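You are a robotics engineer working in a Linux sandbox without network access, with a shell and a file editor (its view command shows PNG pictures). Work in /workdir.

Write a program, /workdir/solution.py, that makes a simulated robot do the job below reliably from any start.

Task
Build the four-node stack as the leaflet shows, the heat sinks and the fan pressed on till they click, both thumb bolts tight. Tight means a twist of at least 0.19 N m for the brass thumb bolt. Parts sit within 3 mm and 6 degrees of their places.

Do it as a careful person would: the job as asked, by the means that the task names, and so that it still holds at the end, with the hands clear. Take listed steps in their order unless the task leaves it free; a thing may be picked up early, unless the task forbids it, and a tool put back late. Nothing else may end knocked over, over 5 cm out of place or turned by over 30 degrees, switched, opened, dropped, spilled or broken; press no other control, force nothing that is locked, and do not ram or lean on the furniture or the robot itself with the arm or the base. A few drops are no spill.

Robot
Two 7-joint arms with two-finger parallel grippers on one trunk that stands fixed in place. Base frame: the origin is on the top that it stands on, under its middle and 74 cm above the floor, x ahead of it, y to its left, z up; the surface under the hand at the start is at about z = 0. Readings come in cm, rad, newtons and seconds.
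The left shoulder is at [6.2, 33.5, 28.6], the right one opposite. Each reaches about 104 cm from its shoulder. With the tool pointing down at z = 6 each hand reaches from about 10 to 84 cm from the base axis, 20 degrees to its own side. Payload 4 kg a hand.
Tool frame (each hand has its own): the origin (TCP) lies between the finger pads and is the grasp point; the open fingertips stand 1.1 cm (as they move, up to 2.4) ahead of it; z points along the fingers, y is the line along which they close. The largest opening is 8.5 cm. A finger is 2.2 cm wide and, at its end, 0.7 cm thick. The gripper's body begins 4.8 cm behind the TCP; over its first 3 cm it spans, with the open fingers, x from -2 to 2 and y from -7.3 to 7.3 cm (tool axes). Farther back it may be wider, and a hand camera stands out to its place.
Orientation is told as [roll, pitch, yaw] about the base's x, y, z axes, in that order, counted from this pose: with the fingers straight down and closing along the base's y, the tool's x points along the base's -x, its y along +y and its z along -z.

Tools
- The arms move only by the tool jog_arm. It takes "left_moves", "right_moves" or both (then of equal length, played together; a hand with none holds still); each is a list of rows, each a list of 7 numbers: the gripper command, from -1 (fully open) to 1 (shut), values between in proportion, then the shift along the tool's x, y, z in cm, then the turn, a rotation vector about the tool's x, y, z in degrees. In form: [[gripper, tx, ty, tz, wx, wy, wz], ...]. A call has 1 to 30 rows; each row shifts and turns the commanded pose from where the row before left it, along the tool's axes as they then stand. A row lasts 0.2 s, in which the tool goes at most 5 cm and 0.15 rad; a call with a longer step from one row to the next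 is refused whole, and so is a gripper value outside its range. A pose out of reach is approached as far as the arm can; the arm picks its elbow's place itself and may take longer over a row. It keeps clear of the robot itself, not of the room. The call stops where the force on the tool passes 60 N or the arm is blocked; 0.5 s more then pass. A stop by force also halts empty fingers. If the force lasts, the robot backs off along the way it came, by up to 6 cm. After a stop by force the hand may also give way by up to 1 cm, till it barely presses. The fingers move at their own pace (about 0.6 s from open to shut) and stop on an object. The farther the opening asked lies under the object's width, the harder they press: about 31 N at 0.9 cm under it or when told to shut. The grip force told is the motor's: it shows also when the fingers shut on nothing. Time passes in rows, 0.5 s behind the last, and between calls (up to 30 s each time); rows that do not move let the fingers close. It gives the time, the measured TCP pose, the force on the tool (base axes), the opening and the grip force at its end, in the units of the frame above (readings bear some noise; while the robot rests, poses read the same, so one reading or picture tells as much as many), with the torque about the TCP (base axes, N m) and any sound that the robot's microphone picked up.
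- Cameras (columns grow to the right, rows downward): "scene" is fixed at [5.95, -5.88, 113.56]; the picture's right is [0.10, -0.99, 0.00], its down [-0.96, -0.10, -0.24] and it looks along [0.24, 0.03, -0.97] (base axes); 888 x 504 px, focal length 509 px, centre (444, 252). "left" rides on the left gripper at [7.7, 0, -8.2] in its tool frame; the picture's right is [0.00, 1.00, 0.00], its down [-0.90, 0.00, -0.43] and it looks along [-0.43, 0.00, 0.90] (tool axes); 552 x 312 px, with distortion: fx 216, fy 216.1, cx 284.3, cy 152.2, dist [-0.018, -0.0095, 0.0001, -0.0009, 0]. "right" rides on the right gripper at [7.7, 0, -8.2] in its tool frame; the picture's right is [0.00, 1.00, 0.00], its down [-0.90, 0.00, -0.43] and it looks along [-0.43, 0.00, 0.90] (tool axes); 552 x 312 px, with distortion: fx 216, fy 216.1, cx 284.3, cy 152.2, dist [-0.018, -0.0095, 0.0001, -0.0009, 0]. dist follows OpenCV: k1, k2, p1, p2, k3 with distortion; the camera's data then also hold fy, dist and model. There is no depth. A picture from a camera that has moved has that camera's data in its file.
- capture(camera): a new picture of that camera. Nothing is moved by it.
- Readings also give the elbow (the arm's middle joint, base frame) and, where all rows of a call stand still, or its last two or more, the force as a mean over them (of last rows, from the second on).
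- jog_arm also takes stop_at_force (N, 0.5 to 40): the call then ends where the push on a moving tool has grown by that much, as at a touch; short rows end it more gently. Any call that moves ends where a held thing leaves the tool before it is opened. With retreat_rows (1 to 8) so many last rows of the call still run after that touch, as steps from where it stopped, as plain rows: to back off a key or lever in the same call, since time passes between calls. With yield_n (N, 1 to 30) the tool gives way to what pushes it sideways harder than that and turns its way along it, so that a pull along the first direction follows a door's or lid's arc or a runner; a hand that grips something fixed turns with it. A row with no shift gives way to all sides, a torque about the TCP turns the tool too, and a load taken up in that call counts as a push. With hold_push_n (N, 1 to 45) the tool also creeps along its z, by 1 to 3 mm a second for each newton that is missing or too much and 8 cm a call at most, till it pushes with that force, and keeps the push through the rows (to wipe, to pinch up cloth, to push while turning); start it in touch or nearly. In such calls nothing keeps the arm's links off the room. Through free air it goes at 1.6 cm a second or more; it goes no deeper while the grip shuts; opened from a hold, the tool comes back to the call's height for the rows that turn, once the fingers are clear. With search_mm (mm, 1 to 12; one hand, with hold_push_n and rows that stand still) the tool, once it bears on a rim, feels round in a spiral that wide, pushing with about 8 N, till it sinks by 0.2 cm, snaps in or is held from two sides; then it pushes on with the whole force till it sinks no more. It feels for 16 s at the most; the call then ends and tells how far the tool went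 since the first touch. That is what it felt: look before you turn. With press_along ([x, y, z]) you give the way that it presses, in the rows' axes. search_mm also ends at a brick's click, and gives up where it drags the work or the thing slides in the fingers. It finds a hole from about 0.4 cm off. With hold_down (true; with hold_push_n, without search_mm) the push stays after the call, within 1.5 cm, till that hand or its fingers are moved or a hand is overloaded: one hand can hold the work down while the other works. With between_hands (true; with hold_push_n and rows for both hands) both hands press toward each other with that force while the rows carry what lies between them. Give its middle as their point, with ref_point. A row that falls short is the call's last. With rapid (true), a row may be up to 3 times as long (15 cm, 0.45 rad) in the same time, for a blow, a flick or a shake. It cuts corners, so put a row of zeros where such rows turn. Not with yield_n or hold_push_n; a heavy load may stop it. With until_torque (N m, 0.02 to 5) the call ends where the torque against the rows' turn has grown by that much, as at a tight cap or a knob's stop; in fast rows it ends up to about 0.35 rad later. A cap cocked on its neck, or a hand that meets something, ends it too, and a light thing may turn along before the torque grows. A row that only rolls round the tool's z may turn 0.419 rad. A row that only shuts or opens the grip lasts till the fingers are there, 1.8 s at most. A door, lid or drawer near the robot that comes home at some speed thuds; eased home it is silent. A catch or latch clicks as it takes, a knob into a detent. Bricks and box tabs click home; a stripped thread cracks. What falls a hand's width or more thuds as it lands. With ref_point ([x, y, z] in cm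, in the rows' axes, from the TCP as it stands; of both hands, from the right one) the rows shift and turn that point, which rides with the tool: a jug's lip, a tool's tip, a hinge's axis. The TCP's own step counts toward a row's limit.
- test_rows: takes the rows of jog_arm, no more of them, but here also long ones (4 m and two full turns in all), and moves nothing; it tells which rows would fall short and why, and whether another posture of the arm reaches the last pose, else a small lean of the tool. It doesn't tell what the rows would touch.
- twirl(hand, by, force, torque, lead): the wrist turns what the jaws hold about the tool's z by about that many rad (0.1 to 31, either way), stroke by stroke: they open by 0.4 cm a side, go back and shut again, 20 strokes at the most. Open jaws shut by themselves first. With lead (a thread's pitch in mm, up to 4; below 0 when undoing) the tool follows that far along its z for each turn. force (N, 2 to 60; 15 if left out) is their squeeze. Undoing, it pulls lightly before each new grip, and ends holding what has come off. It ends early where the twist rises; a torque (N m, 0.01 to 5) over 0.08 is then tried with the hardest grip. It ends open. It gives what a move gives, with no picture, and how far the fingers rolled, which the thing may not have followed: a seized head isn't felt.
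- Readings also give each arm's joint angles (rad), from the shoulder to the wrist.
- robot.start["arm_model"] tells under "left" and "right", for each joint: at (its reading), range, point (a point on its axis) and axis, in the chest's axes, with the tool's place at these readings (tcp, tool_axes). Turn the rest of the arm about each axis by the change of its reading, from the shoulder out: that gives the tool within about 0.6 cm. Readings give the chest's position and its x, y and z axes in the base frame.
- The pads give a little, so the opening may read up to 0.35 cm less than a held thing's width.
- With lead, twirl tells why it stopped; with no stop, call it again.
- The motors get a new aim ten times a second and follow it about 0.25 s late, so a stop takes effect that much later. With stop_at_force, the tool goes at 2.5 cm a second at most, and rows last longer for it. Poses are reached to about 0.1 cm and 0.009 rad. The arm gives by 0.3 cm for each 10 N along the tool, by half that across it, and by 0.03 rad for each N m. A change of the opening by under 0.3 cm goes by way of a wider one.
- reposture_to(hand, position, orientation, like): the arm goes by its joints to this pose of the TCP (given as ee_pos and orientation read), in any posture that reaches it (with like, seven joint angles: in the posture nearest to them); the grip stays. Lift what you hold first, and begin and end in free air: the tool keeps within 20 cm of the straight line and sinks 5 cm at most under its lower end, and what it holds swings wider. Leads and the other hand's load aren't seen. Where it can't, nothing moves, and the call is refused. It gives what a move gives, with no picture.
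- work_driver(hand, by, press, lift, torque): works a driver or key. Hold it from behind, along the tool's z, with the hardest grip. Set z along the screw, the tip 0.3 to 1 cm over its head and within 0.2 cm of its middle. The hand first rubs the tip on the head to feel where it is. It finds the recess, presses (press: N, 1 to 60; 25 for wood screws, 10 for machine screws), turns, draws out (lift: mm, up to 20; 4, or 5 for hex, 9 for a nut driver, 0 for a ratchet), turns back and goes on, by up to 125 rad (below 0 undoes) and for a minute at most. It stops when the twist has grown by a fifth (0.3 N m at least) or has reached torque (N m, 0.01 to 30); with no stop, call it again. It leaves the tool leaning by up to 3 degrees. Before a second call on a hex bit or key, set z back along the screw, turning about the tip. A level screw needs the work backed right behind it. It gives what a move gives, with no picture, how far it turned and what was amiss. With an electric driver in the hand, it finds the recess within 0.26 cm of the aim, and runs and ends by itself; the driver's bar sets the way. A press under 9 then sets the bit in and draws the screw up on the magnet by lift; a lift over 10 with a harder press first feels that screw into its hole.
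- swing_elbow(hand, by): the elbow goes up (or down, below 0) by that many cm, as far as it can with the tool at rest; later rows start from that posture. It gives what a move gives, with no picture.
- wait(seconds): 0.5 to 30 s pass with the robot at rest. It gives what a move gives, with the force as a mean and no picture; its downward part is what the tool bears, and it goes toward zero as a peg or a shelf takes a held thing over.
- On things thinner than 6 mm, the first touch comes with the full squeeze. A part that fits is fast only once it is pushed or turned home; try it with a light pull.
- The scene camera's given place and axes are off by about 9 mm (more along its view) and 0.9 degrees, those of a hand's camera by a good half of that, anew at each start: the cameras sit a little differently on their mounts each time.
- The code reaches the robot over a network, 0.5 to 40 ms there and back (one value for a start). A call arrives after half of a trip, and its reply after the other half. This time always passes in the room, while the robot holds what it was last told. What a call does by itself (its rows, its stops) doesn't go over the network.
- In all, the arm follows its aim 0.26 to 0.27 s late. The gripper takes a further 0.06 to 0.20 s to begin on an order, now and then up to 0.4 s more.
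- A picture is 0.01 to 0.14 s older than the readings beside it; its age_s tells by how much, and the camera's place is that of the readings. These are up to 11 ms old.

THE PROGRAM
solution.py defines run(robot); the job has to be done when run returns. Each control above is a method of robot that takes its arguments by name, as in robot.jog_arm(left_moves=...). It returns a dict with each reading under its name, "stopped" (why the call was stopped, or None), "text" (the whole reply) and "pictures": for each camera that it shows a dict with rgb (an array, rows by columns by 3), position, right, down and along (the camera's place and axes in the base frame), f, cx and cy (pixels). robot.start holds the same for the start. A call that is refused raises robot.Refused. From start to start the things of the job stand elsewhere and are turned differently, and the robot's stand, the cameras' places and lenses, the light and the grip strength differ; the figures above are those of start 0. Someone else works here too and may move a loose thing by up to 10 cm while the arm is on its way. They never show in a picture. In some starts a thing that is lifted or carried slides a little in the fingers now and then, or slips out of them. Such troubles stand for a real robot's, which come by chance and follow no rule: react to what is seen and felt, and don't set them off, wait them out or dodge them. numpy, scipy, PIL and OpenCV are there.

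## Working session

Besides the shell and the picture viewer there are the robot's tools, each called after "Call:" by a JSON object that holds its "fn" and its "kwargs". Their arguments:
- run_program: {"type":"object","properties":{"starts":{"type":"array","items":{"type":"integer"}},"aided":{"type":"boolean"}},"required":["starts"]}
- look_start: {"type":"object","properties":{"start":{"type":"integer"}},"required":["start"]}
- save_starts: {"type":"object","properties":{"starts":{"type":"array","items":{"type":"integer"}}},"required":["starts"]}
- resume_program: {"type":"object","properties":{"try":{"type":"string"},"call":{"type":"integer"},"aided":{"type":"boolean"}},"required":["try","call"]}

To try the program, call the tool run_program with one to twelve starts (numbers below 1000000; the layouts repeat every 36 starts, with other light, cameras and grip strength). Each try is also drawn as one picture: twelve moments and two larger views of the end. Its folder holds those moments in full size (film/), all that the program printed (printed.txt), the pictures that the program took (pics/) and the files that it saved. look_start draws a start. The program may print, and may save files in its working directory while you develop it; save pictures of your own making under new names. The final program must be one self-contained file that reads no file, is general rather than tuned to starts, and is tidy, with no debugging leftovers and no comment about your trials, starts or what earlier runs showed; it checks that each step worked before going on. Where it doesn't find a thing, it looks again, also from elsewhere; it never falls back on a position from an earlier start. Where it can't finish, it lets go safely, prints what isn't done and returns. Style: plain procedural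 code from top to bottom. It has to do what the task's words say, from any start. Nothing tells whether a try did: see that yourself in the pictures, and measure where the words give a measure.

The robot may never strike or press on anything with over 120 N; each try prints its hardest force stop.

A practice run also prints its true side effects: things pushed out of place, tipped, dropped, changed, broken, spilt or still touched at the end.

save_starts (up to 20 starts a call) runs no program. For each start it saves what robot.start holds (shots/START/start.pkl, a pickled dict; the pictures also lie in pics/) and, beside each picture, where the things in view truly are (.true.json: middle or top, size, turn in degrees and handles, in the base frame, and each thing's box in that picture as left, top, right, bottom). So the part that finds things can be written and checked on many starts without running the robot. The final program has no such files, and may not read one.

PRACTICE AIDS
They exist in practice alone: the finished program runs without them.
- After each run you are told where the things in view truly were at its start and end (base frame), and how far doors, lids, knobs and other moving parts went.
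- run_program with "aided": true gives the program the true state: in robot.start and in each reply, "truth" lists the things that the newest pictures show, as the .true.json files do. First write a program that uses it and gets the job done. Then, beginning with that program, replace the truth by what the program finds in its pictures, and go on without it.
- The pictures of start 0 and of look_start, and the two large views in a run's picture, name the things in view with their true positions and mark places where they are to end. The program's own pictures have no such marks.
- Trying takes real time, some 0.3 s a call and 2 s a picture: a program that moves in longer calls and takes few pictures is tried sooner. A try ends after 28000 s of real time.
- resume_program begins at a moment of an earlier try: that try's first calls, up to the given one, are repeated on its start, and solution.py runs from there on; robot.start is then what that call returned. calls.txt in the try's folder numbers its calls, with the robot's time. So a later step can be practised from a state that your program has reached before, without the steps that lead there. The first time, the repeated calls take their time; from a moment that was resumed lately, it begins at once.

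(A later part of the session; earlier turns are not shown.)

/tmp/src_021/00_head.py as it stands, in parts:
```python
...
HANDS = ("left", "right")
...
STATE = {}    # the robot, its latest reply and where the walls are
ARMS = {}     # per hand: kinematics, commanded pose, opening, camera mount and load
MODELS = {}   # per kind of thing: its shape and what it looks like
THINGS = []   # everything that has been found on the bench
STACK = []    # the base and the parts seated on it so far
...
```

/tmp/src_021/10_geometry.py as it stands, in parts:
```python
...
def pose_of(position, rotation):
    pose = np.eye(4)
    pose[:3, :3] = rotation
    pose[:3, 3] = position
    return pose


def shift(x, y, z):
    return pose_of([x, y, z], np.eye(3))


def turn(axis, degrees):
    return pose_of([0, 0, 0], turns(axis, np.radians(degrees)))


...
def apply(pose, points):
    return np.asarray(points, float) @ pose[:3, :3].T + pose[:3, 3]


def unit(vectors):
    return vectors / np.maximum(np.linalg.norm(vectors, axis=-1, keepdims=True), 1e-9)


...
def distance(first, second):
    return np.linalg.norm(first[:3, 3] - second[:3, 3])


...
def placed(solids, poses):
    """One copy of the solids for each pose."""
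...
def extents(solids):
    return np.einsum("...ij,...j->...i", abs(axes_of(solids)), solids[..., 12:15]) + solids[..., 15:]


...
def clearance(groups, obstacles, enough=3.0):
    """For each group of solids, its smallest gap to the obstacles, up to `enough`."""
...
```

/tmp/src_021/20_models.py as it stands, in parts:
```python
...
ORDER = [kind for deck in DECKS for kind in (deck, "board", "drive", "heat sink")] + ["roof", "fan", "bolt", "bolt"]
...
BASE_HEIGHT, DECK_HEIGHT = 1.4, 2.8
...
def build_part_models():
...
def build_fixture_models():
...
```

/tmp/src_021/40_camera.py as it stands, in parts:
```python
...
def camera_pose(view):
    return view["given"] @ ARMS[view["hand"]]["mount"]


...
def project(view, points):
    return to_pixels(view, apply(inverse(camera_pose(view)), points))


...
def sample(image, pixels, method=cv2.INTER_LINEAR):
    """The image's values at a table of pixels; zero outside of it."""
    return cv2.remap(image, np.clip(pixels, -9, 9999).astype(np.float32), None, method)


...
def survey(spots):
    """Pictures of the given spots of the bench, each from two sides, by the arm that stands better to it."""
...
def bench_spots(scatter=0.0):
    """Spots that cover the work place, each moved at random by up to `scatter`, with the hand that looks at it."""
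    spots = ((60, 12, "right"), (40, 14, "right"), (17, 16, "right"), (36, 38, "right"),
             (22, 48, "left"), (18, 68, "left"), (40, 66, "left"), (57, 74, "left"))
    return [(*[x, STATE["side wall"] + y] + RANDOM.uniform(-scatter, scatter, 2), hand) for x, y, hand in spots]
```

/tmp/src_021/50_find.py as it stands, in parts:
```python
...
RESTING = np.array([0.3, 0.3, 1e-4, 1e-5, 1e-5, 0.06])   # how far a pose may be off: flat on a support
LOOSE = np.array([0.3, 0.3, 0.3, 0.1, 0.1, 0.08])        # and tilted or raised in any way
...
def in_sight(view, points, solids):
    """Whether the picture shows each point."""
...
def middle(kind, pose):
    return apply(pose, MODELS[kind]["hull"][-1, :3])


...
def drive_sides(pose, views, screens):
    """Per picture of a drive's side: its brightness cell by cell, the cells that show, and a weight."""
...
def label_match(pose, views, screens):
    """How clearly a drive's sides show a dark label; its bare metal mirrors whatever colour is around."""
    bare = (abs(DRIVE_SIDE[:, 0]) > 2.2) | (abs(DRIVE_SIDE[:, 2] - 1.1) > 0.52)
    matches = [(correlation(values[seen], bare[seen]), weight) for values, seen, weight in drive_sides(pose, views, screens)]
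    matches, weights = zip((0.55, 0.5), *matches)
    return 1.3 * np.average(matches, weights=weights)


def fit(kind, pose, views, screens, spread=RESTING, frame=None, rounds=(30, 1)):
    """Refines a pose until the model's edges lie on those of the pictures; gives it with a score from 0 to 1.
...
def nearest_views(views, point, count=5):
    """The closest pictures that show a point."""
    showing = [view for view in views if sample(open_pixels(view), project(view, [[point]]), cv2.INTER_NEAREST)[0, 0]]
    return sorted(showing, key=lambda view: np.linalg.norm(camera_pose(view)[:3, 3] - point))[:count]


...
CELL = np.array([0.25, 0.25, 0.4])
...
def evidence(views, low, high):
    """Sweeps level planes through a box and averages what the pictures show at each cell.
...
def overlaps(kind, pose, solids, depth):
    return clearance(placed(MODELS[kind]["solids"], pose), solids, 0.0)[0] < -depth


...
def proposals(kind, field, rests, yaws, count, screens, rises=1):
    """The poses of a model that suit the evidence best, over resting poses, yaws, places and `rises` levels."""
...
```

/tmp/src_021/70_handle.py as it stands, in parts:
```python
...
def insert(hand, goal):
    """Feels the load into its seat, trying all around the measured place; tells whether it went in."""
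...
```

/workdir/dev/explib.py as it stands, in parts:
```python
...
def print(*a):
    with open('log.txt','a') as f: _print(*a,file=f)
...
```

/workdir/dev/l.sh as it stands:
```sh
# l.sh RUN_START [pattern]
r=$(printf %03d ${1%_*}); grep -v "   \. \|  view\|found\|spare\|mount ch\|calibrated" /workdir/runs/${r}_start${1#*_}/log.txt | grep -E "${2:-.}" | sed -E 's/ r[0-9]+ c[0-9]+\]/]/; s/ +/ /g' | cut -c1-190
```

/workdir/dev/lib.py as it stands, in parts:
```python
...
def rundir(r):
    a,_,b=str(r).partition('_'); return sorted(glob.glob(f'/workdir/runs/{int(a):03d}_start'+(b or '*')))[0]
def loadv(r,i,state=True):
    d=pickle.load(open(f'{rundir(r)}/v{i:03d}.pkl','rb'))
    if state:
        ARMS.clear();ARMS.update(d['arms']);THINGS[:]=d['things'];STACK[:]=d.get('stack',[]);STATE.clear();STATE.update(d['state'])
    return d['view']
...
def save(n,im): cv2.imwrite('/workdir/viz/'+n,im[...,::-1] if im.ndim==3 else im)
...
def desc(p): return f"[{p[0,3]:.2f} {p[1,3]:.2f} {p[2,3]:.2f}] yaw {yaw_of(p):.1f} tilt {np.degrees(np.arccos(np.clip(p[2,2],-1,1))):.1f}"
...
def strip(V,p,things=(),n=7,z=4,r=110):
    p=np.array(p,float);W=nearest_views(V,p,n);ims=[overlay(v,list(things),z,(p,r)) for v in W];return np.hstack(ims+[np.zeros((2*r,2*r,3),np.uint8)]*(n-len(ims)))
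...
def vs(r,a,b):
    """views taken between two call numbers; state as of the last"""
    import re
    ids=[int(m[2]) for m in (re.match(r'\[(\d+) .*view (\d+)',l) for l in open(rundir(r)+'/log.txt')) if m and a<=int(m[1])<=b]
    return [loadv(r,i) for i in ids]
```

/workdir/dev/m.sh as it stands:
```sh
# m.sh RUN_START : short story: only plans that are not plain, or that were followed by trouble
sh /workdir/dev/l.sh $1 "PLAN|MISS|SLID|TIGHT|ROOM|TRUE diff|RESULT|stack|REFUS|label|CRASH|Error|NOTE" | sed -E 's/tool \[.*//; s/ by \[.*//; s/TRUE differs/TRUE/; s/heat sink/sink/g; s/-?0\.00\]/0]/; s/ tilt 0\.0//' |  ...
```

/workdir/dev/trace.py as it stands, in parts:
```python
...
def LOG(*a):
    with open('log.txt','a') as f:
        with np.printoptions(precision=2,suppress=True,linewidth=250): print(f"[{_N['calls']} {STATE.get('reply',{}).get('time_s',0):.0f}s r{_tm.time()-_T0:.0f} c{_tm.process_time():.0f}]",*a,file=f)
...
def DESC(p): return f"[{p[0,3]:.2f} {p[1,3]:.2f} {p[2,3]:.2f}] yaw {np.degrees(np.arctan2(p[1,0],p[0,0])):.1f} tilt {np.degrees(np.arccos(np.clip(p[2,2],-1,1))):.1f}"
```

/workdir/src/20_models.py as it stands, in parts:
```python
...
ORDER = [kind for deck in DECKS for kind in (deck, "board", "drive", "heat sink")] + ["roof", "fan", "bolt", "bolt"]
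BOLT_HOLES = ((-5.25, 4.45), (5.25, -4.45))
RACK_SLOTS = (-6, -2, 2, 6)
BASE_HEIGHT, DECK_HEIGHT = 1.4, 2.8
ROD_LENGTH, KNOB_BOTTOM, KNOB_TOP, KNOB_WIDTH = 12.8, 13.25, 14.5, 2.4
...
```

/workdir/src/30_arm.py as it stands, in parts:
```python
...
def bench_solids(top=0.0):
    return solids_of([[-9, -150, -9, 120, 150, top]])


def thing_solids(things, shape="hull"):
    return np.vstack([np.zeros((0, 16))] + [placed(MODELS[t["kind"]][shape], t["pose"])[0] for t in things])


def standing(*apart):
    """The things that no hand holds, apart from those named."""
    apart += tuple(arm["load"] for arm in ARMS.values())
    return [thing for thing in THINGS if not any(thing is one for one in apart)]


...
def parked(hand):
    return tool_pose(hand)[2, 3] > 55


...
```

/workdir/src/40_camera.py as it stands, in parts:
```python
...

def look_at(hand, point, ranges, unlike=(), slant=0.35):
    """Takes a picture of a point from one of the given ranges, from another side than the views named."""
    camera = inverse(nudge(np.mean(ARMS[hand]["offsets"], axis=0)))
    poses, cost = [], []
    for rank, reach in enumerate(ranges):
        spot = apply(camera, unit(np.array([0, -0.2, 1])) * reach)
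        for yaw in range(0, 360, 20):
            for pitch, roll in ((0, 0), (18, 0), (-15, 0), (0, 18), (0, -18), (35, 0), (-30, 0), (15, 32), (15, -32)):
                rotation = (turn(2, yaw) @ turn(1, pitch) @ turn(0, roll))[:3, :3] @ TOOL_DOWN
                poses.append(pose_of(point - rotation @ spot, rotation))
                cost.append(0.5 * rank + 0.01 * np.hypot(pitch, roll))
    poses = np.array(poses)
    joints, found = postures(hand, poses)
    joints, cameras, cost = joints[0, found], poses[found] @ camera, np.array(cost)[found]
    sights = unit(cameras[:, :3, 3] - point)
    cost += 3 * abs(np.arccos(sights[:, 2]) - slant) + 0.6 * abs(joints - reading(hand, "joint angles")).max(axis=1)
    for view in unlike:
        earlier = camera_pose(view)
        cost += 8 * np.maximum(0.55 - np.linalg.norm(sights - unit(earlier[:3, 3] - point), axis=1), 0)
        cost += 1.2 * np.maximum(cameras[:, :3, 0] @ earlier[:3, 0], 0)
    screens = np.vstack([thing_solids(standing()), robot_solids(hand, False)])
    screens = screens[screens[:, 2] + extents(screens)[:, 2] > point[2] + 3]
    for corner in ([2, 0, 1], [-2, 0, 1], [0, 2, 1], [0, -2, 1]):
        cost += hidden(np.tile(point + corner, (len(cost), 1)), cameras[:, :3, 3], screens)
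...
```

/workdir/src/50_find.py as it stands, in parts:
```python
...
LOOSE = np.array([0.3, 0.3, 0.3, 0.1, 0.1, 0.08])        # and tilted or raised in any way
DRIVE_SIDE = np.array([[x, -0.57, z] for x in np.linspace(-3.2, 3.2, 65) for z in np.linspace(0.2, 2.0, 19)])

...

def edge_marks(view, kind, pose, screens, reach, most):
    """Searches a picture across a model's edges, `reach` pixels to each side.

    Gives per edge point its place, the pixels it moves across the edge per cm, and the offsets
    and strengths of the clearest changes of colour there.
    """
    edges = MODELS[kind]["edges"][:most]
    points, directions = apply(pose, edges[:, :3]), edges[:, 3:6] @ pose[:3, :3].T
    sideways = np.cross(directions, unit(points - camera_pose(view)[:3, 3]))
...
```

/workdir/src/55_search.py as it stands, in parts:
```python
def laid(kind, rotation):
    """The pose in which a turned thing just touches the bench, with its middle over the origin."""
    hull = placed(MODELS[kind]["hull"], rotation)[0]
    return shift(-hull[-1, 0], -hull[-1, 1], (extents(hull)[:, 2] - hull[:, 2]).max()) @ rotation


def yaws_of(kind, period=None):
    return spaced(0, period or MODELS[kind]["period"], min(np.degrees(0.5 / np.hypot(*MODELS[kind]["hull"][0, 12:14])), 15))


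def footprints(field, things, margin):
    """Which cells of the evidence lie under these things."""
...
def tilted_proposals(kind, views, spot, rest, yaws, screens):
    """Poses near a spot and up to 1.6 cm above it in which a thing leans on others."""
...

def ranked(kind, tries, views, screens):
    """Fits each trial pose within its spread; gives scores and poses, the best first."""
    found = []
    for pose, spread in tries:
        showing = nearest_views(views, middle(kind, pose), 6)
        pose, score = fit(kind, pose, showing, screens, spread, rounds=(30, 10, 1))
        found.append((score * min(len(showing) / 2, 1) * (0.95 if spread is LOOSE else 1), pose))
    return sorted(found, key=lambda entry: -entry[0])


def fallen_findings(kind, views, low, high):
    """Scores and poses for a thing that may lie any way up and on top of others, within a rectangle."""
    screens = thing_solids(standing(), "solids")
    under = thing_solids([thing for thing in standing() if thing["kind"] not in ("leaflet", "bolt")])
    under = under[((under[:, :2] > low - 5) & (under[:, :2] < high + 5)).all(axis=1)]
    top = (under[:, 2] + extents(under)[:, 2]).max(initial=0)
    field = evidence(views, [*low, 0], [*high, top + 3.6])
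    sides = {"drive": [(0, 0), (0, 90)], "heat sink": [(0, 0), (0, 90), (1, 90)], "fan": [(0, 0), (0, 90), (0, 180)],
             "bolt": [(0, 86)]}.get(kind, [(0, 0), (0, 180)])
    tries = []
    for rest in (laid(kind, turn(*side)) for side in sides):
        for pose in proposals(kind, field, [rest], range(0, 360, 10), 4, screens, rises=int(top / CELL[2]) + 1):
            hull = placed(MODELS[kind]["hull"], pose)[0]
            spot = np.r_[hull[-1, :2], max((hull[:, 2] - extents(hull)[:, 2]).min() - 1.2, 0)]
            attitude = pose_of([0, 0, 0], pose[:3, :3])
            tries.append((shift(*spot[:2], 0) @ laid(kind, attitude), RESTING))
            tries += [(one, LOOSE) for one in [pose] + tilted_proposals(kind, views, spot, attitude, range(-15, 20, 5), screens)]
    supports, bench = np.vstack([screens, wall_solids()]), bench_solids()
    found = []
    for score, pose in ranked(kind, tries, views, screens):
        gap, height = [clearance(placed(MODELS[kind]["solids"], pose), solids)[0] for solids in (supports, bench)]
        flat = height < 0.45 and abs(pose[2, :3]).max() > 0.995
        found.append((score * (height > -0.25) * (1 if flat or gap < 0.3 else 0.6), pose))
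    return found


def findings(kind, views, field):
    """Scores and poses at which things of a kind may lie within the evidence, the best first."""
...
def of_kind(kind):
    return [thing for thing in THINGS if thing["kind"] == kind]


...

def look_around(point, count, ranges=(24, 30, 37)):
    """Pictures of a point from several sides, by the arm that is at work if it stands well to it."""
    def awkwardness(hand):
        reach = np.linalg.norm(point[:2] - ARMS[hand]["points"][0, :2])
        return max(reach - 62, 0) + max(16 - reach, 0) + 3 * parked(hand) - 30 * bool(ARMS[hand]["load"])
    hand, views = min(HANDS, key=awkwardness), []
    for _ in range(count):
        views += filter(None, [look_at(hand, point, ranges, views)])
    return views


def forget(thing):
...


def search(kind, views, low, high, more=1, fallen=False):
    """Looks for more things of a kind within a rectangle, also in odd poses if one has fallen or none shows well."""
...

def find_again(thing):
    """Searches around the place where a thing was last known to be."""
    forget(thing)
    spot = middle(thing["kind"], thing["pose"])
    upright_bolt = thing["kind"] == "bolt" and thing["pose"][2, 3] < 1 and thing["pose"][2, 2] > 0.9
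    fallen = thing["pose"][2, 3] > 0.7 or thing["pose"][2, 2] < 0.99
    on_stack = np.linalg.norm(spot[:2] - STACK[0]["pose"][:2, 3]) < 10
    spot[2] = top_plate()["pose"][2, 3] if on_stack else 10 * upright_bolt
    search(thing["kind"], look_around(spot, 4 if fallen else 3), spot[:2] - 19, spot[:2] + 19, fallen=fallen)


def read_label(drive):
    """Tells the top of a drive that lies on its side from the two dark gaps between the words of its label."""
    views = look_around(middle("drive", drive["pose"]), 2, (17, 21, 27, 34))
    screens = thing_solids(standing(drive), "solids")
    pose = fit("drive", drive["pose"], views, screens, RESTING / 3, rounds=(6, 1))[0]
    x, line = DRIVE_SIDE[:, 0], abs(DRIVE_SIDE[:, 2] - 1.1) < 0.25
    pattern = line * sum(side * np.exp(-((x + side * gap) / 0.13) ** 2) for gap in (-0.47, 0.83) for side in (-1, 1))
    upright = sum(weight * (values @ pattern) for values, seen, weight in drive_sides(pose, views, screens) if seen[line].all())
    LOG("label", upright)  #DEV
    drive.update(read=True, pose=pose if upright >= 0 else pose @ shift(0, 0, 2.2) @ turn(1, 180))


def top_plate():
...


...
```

```bash
cd /workdir; cat > /tmp/e.py <<'E'
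import sys; sys.path.insert(0,'dev'); from sub import *
sub('40_','''def look_at(hand, point, ranges, unlike=(), slant=0.35):
    """Takes a picture of a point from one of the given ranges, from another side than the views named."""''',
'''def look_at(hand, point, ranges, unlike=(), slant=0.35, facing=(0, 0, 1)):
    """Takes a picture of a point from one of the ranges, `slant` rad off a direction and unlike the views named."""''')
sub('40_','''(35, 0), (-30, 0), (15, 32), (15, -32)):''','''(35, 0), (-30, 0), (15, 32), (15, -32),
                                (50, 0), (-50, 0)):''')
sub('40_','np.arccos(sights[:, 2])','np.arccos(np.clip(sights @ facing, -1, 1))')
sub('50_','''DRIVE_SIDE = np''','''SINK_TOP = np.array([[[x, y, 1.32] for y in np.linspace(-0.9, 0.9, 37)] for x in np.linspace(-1, 1, 15)])
DRIVE_SIDE = np''')
sub('20_','BASE_HEIGHT, DECK_HEIGHT = 1.4, 2.8','BASE_HEIGHT, DECK_HEIGHT, FIN_PITCH = 1.4, 2.8, 0.345')
sub('20_','BOLT_HOLES = ','SMALL_PARTS = ("heat sink", "drive")\nBOLT_HOLES = ')
sub('50_','''for thing in THINGS if thing["kind"] == kind]
    for _, pose''','''for thing in of_kind(kind) if ORDER.count(kind) > 1]
    for _, pose''')
put('55_','ranked','''def ranked(kind, tries, views, screens):
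    """Fits each trial pose within its spread; gives scores and poses, the best first. What hardly shows counts less."""
    found = []
    for pose, spread in tries:
        showing = nearest_views(views, middle(kind, pose), 6)
        pose, score = fit(kind, pose, showing, screens, spread, rounds=(30, 10, 1))
        shares = sorted(exposure(kind, pose, view, screens) for view in showing)
        found.append((score * min(sum(shares[-3:]) / 1.7, 1) * (0.95 if spread is LOOSE else 1), pose))
    return sorted(found, key=lambda entry: -entry[0])
''')
sub('50_','''def edge_marks(''','''def exposure(kind, pose, view, screens):
    """What share of a thing's edges lies in a picture and behind none of the screens."""
    return in_sight(view, apply(pose, MODELS[kind]["edges"][:60, :3]), screens).mean()


def edge_marks(''')
put('55_','fallen_findings','''def fallen_tries(kind, views, low, high, screens):
    """Trial poses, each with its spread, for a thing that lies any way up with its lowest point within a box."""
    field = evidence(views, low, np.add(high, [0, 0, 3.6]))
    sides = {"drive": [(0, 0), (0, 90)], "heat sink": [(0, 0), (0, 90), (1, 90)], "fan": [(0, 0), (0, 90), (0, 180)],
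             "bolt": [(0, 86)]}.get(kind, [(0, 0), (0, 180)])
    tries = []
    for rest in (shift(0, 0, low[2]) @ laid(kind, turn(*side)) for side in sides):
        yaws = yaws_of(kind, 180 if kind in SMALL_PARTS else 360)
        tries += [(pose, RESTING) for pose in proposals(kind, field, [rest], yaws, 4, screens)]
        for pose in proposals(kind, field, [rest], yaws, 3, screens, rises=int((high[2] - low[2]) / CELL[2]) + 1):
            hull = placed(MODELS[kind]["hull"], pose)[0]
            spot = np.r_[hull[-1, :2], max((hull[:, 2] - extents(hull)[:, 2]).min() - 1.2, 0)]
            leaning = tilted_proposals(kind, views, spot, pose_of([0, 0, 0], pose[:3, :3]), range(-15, 20, 5), screens)
            tries += [(one, LOOSE) for one in [pose] + leaning]
    return tries
''')
put('55_','accept','''def sure_score(kind):
    """From this score on, a fit is taken for the thing itself and not for something that resembles it."""
    return {"heat sink": 0.27, "board": 0.17, "bolt": 0.17}.get(kind, 0.21)


def has_room(kind, pose):
    """Whether a thing could lie in this pose beside all those that are known."""
    known = of_kind(kind)
    if any(distance(pose, one["pose"]) < (42 if kind == "leaflet" else 1) for one in known):
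        return False
    if overlaps(kind, pose, thing_solids(known), 0.3):
        return False
    depth = {"drive": 0.2, "heat sink": 0.35, "board": 0.35, "bolt": 9, "holder": 9}.get(kind, 0.68)
    return not overlaps(kind, pose, thing_solids(standing(), "solids"), depth)


def accept(kind, number, found, trusted=True):
    """Adds the best findings of a kind to the known things, until there are `number` of them."""
    for score, pose in sorted(found, key=lambda entry: -entry[0]):
        if score > 0.08 and has_room(kind, pose): LOG("found" if len(of_kind(kind)) < number else "  spare", kind, round(score, 2), DESC(pose))  #DEV
        if len(of_kind(kind)) < number and score > max(sure_score(kind) - 0.12, 0.09) and has_room(kind, pose):
            THINGS.append({"kind": kind, "pose": pose, "seated": False, "sure": trusted and score > sure_score(kind)})
            THINGS[-1]["score"] = score  #DEV
''')
put('55_','look_around','''def look_around(point, count, ranges=(24, 30, 37), unlike=(), facing=(0, 0, 1)):
    """Pictures of a point from several sides, by the arm that is at work if it stands well to it."""
    def awkwardness(hand):
        reach = np.linalg.norm(point[:2] - ARMS[hand]["points"][0, :2])
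        return max(reach - 62, 0) + max(16 - reach, 0) + 3 * parked(hand)
    hand, views = min(HANDS, key=awkwardness), []
    for _ in range(count):
        views += filter(None, [look_at(hand, point, ranges, [*unlike, *views], 0.5, facing)])
    return views
''')
put('55_','search','''def search(kind, views, spot, reach, guesses=()):
    """Scores and poses, the best first, of a part that may lie any way up within `reach` of a spot."""
    low = np.maximum(spot[:2] - reach, [-4, STATE["side wall"]])
    high = np.clip(spot[:2] + reach, low + 5, [STATE["back wall"], STATE["side wall"] + 99])
    bottom, top = (13.8, 15.0) if kind == "bolt" else (0, 4.4)
    field, screens = evidence(views, [*low, bottom], [*high, top]), thing_solids(standing(), "solids")
    if kind in SMALL_PARTS:
        field["maps"][:, :, footprints(field, standing(), 0.3)] = 0
    tries = [(pose, spread) for pose in guesses for spread in (RESTING, LOOSE)]
    tries += fallen_tries(kind, views, [*low, 0], [*high, 3.6], screens)
    if STACK and np.linalg.norm(spot[:2] - STACK[0]["pose"][:2, 3]) < reach + 6:
        plate = top_plate()["pose"][:3, 3]
        tries += fallen_tries(kind, views, plate - [10, 10, 0], plate + [10, 10, 3.6], screens)
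    found = findings(kind, views, field)
    for score, pose in ranked(kind, tries, views, screens):
        gap, height = [clearance(placed(MODELS[kind]["solids"], pose), under)[0] for under in (screens, bench_solids())]
        borne = gap < 0.3 or (height < 0.3 and abs(pose[2, :3]).max() > 0.99)
        found.append((score * (height > -0.25) * (1 if borne else 0.6), pose))
    return sorted((entry for entry in found if has_room(kind, entry[1])), key=lambda entry: -entry[0])


def search_bench(kind, scatter):
    """Surveys the whole bench anew for the loose things of a kind."""
    THINGS[:] = [thing for thing in THINGS if thing["kind"] != kind or thing["seated"]]
    found = search(kind, survey(bench_spots(scatter)), np.array([35, STATE["side wall"] + 45, 0]), 45)
    accept(kind, max(ORDER.count(kind), 1), found, trusted=False)


def look_under(pose):
    """Searches the place from which a thing was lifted for small parts that are still missing."""
    missing = [kind for kind in SMALL_PARTS if len(of_kind(kind)) < ORDER.count(kind)]
    views = look_around(pose[:3, 3], 3 * bool(missing))
    for kind in missing:
        found = [entry for entry in search(kind, views, pose[:3, 3], 8) if entry[0] > sure_score(kind)]
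        accept(kind, ORDER.count(kind), found, trusted=False)
''')
put('55_','find_again','''def fin_signs(pose, views, screens):
    """Above zero if a heat sink's top shows the stripes of its fins, below zero if it is seen to be smooth."""
    points, across, stripes = apply(pose, SINK_TOP), SINK_TOP[0, :, 1], []
    window = np.hanning(len(across)) / np.hanning(len(across)).sum()
    for view in views:
        pixels, ahead = project(view, points), (camera_pose(view)[:3, 3] - points[0, 0]) @ pose[:3, 2] > 0
        if ahead and np.linalg.norm(pixels[0, 0] - pixels[0, -1]) > 14 and in_sight(view, points[7], screens).all():
            brightness = sample(view["rgb"].astype(np.float32), pixels).mean(axis=(0, 2))
            stripes.append(abs(window * (brightness - window @ brightness) @ np.exp(2j * np.pi * across / FIN_PITCH)))
    LOG("fins", np.array(stripes))  #DEV
    return max(stripes, default=0.55) - 0.55


def label_signs(pose, views, screens):
    """Above zero if the two dark gaps between the words of a drive's label lie as they do when it stands upright."""
    x, line = DRIVE_SIDE[:, 0], abs(DRIVE_SIDE[:, 2] - 1.1) < 0.25
    pattern = line * sum(side * np.exp(-((x + side * gap) / 0.13) ** 2) for gap in (-0.47, 0.83) for side in (-1, 1))
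    sides = drive_sides(pose, views, screens)
    return sum(weight * (values @ pattern) for values, seen, weight in sides if seen[line].all()) / 600


def right_way_up(kind, pose):
    """A heat sink or a drive has the same outline upside down: gives the pose that close pictures bear out."""
    normal, signs = (pose[:3, 1], label_signs) if kind == "drive" else (pose[:3, 2], fin_signs)
    views, screens = [], thing_solids(standing(), "solids")
    for facing in (normal, -normal):
        views += look_around(middle(kind, pose), 1, (17, 20, 24, 30), views, facing if facing[2] > -0.6 else -facing)
    closer = fit(kind, pose, views, screens, RESTING / 3, rounds=(6, 1))[0]
    flip = shift(0, 0, 2 * MODELS[kind]["hull"][0, 2]) @ turn(1, 180)
    LOG("way up", kind, signs(closer, views, screens), signs(closer @ flip, views, screens))  #DEV
    return pose @ flip if signs(closer @ flip, views, screens) > signs(closer, views, screens) + 0.15 else pose


def spot_of(kind, pose):
    """Where to look for a thing that was let go of in this pose."""
    x, y, z = middle(kind, pose)
    floor = top_plate()["pose"][2, 3] if np.linalg.norm([x, y] - STACK[0]["pose"][:2, 3]) < 8 else 0
    return np.array([x, y, 10 if kind == "bolt" and pose[2, 3] < 1 and z > 10 else min(z, floor + 1.5)])


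def find_again(thing):
    """Searches around a thing's last known pose, then farther out, then close by the best find; tells if it was found."""
    forget(thing)
    kind, guesses, views = thing["kind"], [thing["pose"]], []
    for guess, reach, ranges in ((0, 13, (24, 30, 37)), (0, 27, (34, 40, 28)), (-1, 8, (20, 24, 30, 37))):
        spot = spot_of(kind, guesses[guess])
        views += look_around(spot, 3, ranges)
        score, pose = (search(kind, views, spot, reach, guesses) + [(0, guesses[0])])[0]
        LOG("found again", kind, reach, round(score, 2), DESC(pose), middle(kind, pose))  #DEV
        guesses.append(pose)
        if score > sure_score(kind) and np.linalg.norm(spot_of(kind, pose) - spot) < 11:
            break
    if score < 0.7 * sure_score(kind):
        return False
    thing.update(pose=right_way_up(kind, pose) if kind in SMALL_PARTS else pose, sure=True)
    THINGS.append(thing)
    return True
''')
put('55_','read_label','')
E
python /tmp/e.py; sh dev/m.sh 21_38 | head -40 | cut -c1-110
```

```text
[54 74s] ROOM 5.246231907099412 30 None
[54 74s] PLAN blue deck seat left 1.2 [34.50 -12.25 0] yaw -89.9 
[58 112s] TRUE sink [41.0, -79.0, 0.7] -146.0 0
[111 215s] PLAN sink seat right 2.0 [7.73 -62.58 0] yaw 155.9 
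[119 232s] MISS
[128 245s] PLAN sink seat right 2.0 [13.11 -66.36 0] yaw 153.7 
[144 271s] PLAN green deck seat left 2.3 [23.62 -28.73 0] yaw -88.6 
[158 295s] in hand 0.17 [-0.81 -0.11 -0.02 -0.01 0.44 0.04] 0.45 [ 0.46 -0.01 2.04 -0.53 6.63 0.07] SLID
[165 306s] PLAN board seat right 2.0 [37.47 -79.29 1.58] yaw 136.0 tilt 3.5 
[178 333s] TRUE sink [41.0, -78.9, 0.7] -146.0 0
[185 343s] PLAN drive seat right 2.5 [32.50 -48.02 0] yaw 91.2 
[197 367s] in hand 0.2 [-0.05 -0.18 0.01 0. -0.06 -0.31] 0.33 [ 0.77 -0.23 3.67 0. -0.2 -0.27] SLID
[241 440s] PLAN board seat right 2.2 [19.55 -81.44 1.13] yaw 87.0 tilt 13.4 
[260 482s] PLAN drive detour right 6.6 [36.36 -87.33 0] yaw 176.5 
[276 515s] TRUE drive [12.0, -81.2, 1.1] -31.0 0
[282 524s] PLAN drive detour right 5.6 [20.33 -62.26 1.95] yaw 0.8 tilt 41.3 
[286 538s] MISS
[298 556s] PLAN drive seat right 1.5 [12.00 -81.41 0] yaw 149.1 
[319 596s] PLAN sink seat right 3.4 [26.91 -86.09 0] yaw 37.2 
[332 621s] MISS
[335 626s] TRUE sink [39.4, -81.2, 1.3] 35.0 33
[344 641s] PLAN sink seat right 2.3 [40.97 -79.02 0.06] yaw 33.7 tilt 2.5 
[350 660s] MISS
[353 664s] TRUE sink [39.5, -81.1, 1.3] 33.0 32
[353 664s] TRUE sink [41.2, -78.9, 0.7] -147.0 0
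[359 675s] PLAN sink seat right 3.6 [41.17 -78.93 0] yaw 33.4 
[365 683s] MISS
[368 686s] TRUE sink [39.6, -81.1, 1.3] 32.0 32
[368 686s] TRUE sink [41.4, -78.8, 0.7] -147.0 0
[374 696s] PLAN sink seat right 5.1 [41.38 -78.93 0] yaw 33.9 
[380 713s] MISS
[383 716s] TRUE sink [39.7, -81.1, 1.3] 32.0 31
[383 716s] TRUE sink [41.5, -78.9, 0.7] -146.0 0
[389 729s] PLAN sink seat right 6.5 [41.53 -78.94 0] yaw 33.7 
[400 759s] TRUE sink [39.2, -81.4, 0.7] 34.0 0
[400 759s] in hand 0.09 [ 0.13 0. 0.01 -0. -0.1 0.01] 0.19 [-1.32 -0.19 3.44 0.02 -0.14 -0.05] SLID
[424 798s] PLAN board seat right 1.9 [30.88 -62.00 1.61] yaw 77.0 tilt 0.9 
[436 821s] in hand 0.18 [ 0.66 -0.12 0.2 -0.02 0.34 -0.31] 0.33 [ 1.16 -0.18 -0.29 0.27 2.48 -0.36] SLID
[443 831s] PLAN drive detour right 6.9 [64.66 -76.58 0] yaw 56.8 
[462 872s] TRUE drive [36.0, -13.6, 1.1] -7.0 0
```

```bash
cd /workdir; cat > dev/again.py <<'E'
exec(open('/workdir/dev/lib.py').read())
import re
build_part_models();build_fixture_models()
def episodes(r):
    kind=None;ids=[];E=[];T=[]
    for l in open(rundir(r)+'/log.txt'):
        m=re.search(r'PLAN (.*?) (seat|detour|push)',l)
        if (m or ' found ' in l) and kind and len(ids)>=3: E.append((kind,ids[:4] if len(ids)<8 else ids[:3],T,l.split(']')[0]));kind=None
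        if m: kind=m[1];ids=[];T=[]
        if '. jog_a' in l: ids=[];T=[]
        m=re.search(r'view (\d+)',l)
        if m: ids.append(int(m[1]))
        m=re.search(r'TRUE differs (.*?) (\[.*) by',l)
        if m and m[1]==kind: T.append(m[2])
    return E
for r in sys.argv[1:]:
    for kind,ids,T,c in episodes(r)[:12]:
        V=[loadv(r,i) for i in ids]
        for v in V: v.pop('open',0)
        A=[];B=[]
        for v in V:
            C=camera_pose(v);d=C[:3,:3]@unit(np.array([0,-.2,1]));M=np.eye(3)-np.outer(d,d);A.append(M);B.append(M@C[:3,3])
        spot=np.linalg.lstsq(np.vstack(A),np.hstack(B),rcond=None)[0];t=time.time()
        F=search(kind,V,spot,13);o=[]
        for s,p in F:
            if not any(np.linalg.norm(middle(kind,p)-middle(kind,q))<.3 and abs(abs(p[2,2])-abs(q[2,2]))<.3 for _,q in o): o.append((s,p))
        print(r,c,kind,f'{time.time()-t:.0f}s',' | '.join(f"{s:.2f} {middle(kind,p).round(1)} t{np.degrees(np.arccos(np.clip(p[2,2],-1,1))):.0f}" for s,p in o[:2]),'T',*T[:1],flush=True)
E
export OMP_NUM_THREADS=1 OPENBLAS_NUM_THREADS=1; (python dev/again.py 21_38 21_37 21_46 > /tmp/o1.txt 2>&1 &  python dev/again.py 21_36 21_48 21_41 > /tmp/o2.txt 2>&1; wait); cat /tmp/o1.txt /tmp/o2.txt | sed -E 's/ +/ /g'
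```

```text
21_38 [128 245s r223 c33 heat sink 3s 0.32 [ 13.1 -66.4 0.7] t0 | 0.15 [ 12.7 -66.5 0.6] t0 T
21_38 [282 524s r417 c43 drive 5s 0.13 [ 12. -81.3 1.1] t1 | 0.07 [ 12.6 -81.6 1.2] t4 T [12.0, -81.2, 1.1] -31.0 0
21_38 [298 556s r442 c53 drive 9s 0.07 [ 40.9 -60.1 1.6] t0 | 0.06 [ 17.7 -51.5 2.7] t25 T
21_38 [344 641s r505 c58 heat sink 3s 0.33 [ 41. -79. 0.7] t3 | 0.23 [ 39.5 -81.2 0.9] t1 T [39.4, -81.2, 1.3] 35.0 33
21_38 [359 675s r522 c59 heat sink 2s 0.35 [ 41.2 -78.9 0.7] t0 | 0.26 [ 41.6 -79. 0.7] t4 T [39.5, -81.1, 1.3] 33.0 32
21_38 [374 696s r534 c59 heat sink 3s 0.35 [ 41.4 -78.9 0.7] t0 | 0.25 [ 40.5 -79. 1.1] t90 T [39.6, -81.1, 1.3] 32.0 32
21_38 [389 729s r552 c60 heat sink 3s 0.34 [ 41.5 -79. 0.7] t4 | 0.22 [ 42. -79. 0.6] t6 T [39.7, -81.1, 1.3] 32.0 31
21_38 [468 882s r678 c66 drive 5s 0.27 [ 36. -13.8 1.2] t1 | 0.09 [ 37. -13.8 1. ] t1 T [36.0, -13.6, 1.1] -7.0 0
21_38 [481 910s r699 c73 drive 7s 0.15 [36.5 9.1 1.1] t0 | 0.11 [35.3 9.1 1.1] t0 T
21_38 [494 938s r721 c81 drive 6s 0.10 [35.7 9. 1.1] t0 | 0.10 [38. 9. 1.1] t0 T
Traceback (most recent call last):
 File "/workdir/dev/again.py", line 24, in <module>
 F=search(kind,V,spot,13);o=[]
 File "/workdir/src/55_search.py", line 204, in search
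 field, screens = evidence(views, [*low, bottom], [*high, top]), thing_solids(standing(), "solids")
 ~~~~~~~~^^^^^^^^^^^^^^^^^^^^^^^^^^^^^^^^^^^^^
 File "/workdir/src/50_find.py", line 215, in evidence
 weight = cv2.erode(sample(open_pixels(view), pixels, cv2.INTER_NEAREST), np.ones((3, 3)))
 ~~~~~~^^^^^^^^^^^^^^^^^^^^^^^^^^^^^^^^^^^^^^^^^^^^^^
 File "/workdir/src/40_camera.py", line 45, in sample
 return cv2.remap(image, np.clip(pixels, -9, 9999).astype(np.float32), None, method)
 ~~~~~~~~~^^^^^^^^^^^^^^^^^^^^^^^^^^^^^^^^^^^^^^^^^^^^^^^^^^^^^^^^^^^^^^^^^^^
cv2.error: OpenCV(4.12.0) /io/opencv/modules/imgproc/src/imgwarp.cpp:1703: error: (-215:Assertion failed) !_map1.empty() in function 'remap'

21_36 [278 503s r415 c42 drive 5s 0.19 [46.7 33.3 1. ] t4 | 0.10 [56.9 22.7 1.1] t9 T [46.7, 33.3, 1.1] -13.0 0
21_36 [325 597s r473 c45 heat sink 2s 0.43 [34.1 29.8 0.7] t0 | 0.24 [34.5 30. 1.1] t90 T
21_36 [368 692s r541 c56 red deck 7s 0.41 [44.8 12.3 2.3] t5 | 0.18 [45.1 12.2 2.5] t5 T
21_36 [416 806s r613 c60 board 5s 0.27 [43. 21.1 0.8] t0 | 0.13 [43.8 18.6 0.8] t0 T [43.0, 21.0, 0.8] 106.0 0
21_36 [487 910s r687 c70 board 4s 0.03 [ 28.7 -23.9 5. ] t167 | 0.03 [ 28.5 -24.9 4.5] t176 T
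21_36 [530 992s r740 c72 heat sink 2s 0.47 [17.6 18. 0.8] t3 | 0.31 [17.8 17.6 0.9] t5 T [17.6, 18.0, 0.7] 164.0 0
21_36 [556 1044s r775 c80 heat sink 5s 0.47 [24.2 13.9 1.1] t90 | 0.26 [24.5 13.6 1.4] t89 T [24.2, 13.8, 1.1] 135.0 90
21_36 [754 1369s r1203 c111 heat sink 4s 0.38 [24.6 16.5 1. ] t89 | 0.22 [24.6 16.2 0.9] t6 T [24.5, 16.5, 1.1] 30.0 90
21_36 [876 1549s r1421 c117 heat sink 4s 0.47 [34.3 13.4 0.9] t90 | 0.28 [34.7 13.5 1.4] t86 T [34.4, 13.4, 1.1] -159.0 90
21_36 [998 1716s r1630 c124 heat sink 3s 0.41 [38.5 13.8 1.2] t90 | 0.36 [38.3 13.8 1.4] t90 T [38.5, 13.8, 1.1] -177.0 90
21_36 [1021 1774s r1667 c132 heat sink 3s 0.42 [38.3 13.8 1.1] t90 | 0.25 [38.6 13.9 1.4] t93 T [38.3, 13.7, 1.1] -173.0 90
21_36 [1097 1940s r1802 c193 heat sink 5s 0.28 [30.8 -2.7 3. ] t87 | 0.25 [30.7 -4. 2.9] t89 T
21_48 [99 182s r198 c34 board 7s 0.10 [16. -2.5 2.2] t180 | 0.10 [ 20.3 -14.8 4.8] t178 T
21_48 [229 442s r359 c38 heat sink 2s 0.44 [37.1 13.5 0.6] t0 | 0.27 [37.5 13.4 0.6] t4 T [37.0, 13.6, 0.7] 29.0 0
21_48 [294 562s r436 c44 board 6s 0.25 [38.1 13. 0.8] t0 | 0.18 [38. 12.9 1.1] t7 T [38.0, 13.0, 0.8] 18.0 0
21_48 [345 671s r505 c52 drive 5s 0.27 [40.5 15.2 1.2] t0 | 0.08 [40.1 15.2 1.2] t17 T [40.5, 15.2, 1.1] 83.0 0
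21_48 [433 849s r626 c58 board 5s 0.21 [34.3 6.5 0.8] t0 | 0.11 [32.5 7.6 0.7] t5 T [34.3, 6.5, 0.8] -32.0 0
21_48 [510 986s r723 c77 board 4s 0.05 [ 42.5 -35.3 3.4] t164 | 0.05 [ 41.2 -35.9 1.5] t169 T
21_48 [604 1173s r852 c112 drive 6s 0.22 [ 35.4 -41. 0.6] t90 | 0.14 [ 35.3 -41.2 0.7] t102 T [35.5, -41.0, 0.6] 92.0 90
21_48 [627 1226s r899 c130 drive 6s 0.27 [ 35.5 -41. 0.5] t90 | 0.12 [ 22.7 -31.2 2.9] t36 T
21_48 [653 1287s r951 c147 drive 7s 0.30 [ 35.3 -44.2 0.5] t90 | 0.07 [ 35.3 -46.2 0.5] t87 T [35.3, -44.2, 0.6] 89.0 90
21_48 [670 1333s r981 c152 drive 7s 0.06 [ 44.3 -40. 2.5] t30 | 0.05 [ 61.1 -59.3 1.1] t0 T
21_48 [699 1403s r1038 c168 drive 7s 0.35 [ 35.2 -41.1 0.5] t90 | 0.09 [ 35.2 -39.5 0.5] t91 T [35.2, -41.0, 0.6] 90.0 90
21_48 [719 1459s r1071 c174 drive 6s 0.07 [ 39.8 -46.4 1.1] t0 | 0.07 [ 46.2 -48.6 1.1] t0 T
21_41 [136 259s r226 c38 heat sink 6s 0.40 [44.9 -5.9 0.8] t6 | 0.25 [44.6 -5.9 1.2] t25 T
21_41 [265 451s r382 c39 heat sink 5s 0.27 [33.6 -7.8 0.7] t0 | 0.15 [41.1 3.3 2.7] t5 T
21_41 [389 622s r508 c40 heat sink 4s 0.48 [13.3 12.1 0.6] t0 | 0.25 [13. 12.5 0.7] t6 T
21_41 [514 786s r653 c42 heat sink 5s 0.39 [14.9 6.2 0.6] t0 | 0.21 [15.3 6.4 0.6] t6 T
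21_41 [637 943s r795 c43 heat sink 5s 0.40 [14.6 8.5 0.7] t0 | 0.23 [15. 8.6 0.7] t6 T
21_41 [765 1112s r946 c45 heat sink 5s 0.44 [14.3 10.8 0.7] t0 | 0.26 [14.6 10.5 1.4] t90 T
21_41 [892 1286s r1090 c46 heat sink 4s 0.47 [14.1 14. 0.6] t0 | 0.26 [14. 14.3 0.8] t5 T
21_41 [1015 1450s r1222 c47 heat sink 5s 0.36 [14.4 8. 0.7] t0 | 0.17 [14.8 8.1 0.6] t5 T
21_41 [1218 1758s r1455 c50 heat sink 4s 0.46 [21.1 12.2 0.6] t0 | 0.22 [21.1 12.7 0.6] t0 T
21_41 [1338 1921s r1604 c52 heat sink 4s 0.44 [18.4 15.3 0.6] t0 | 0.25 [18.1 15.6 1.1] t90 T
21_41 [1464 2091s r1768 c53 heat sink 4s 0.47 [13. 10.1 0.6] t0 | 0.25 [13.2 9.7 0.6] t0 T
21_41 [1509 2180s r1825 c62 yellow deck 8s 0.42 [23.4 26.7 1.7] t0 | 0.16 [23.9 25.2 1.7] t0 T
```

```bash
cd /workdir; cat > /tmp/a.py <<'E'
exec(open('/workdir/dev/lib.py').read())
build_part_models();build_fixture_models();rows=[]
for r,a,b,c,yaw in (('21_38',274,282,[12,-81.2,1.1],-31),('21_36',268,278,[46.7,33.3,1.1],-13)):
    V=vs(r,a,b)[-3:]
    S=thing_solids(standing(),'solids');p,s=fit('drive',shift(c[0],c[1],0)@turn(2,yaw),V,S,rounds=(30,10,1));print(s,label_match(p,V,S),desc(p),[exposure('drive',p,v,S) for v in V],[round(fit('drive',p,[v],S,rounds=(6,1))[1],2) for v in V])
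    rows.append(np.hstack([strip(V,c,[],3,2,110),strip(V,c,[{'kind':'drive','pose':p}],3,2,110)]))
save('a.png',np.vstack(rows))
E
python /tmp/a.py
```

```text
0.13322542498185855 0.7685649516494496 [12.04 -81.29 0.00] yaw -30.6 tilt 0.0 [np.float64(1.0), np.float64(1.0), np.float64(1.0)] [np.float64(0.18), np.float64(0.04), np.float64(0.23)]
0.1859550008893971 0.8766308721209914 [46.75 33.31 -0.00] yaw -12.7 tilt 0.0 [np.float64(1.0), np.float64(1.0), np.float64(1.0)] [np.float64(0.23), np.float64(0.15), np.float64(0.21)]
```

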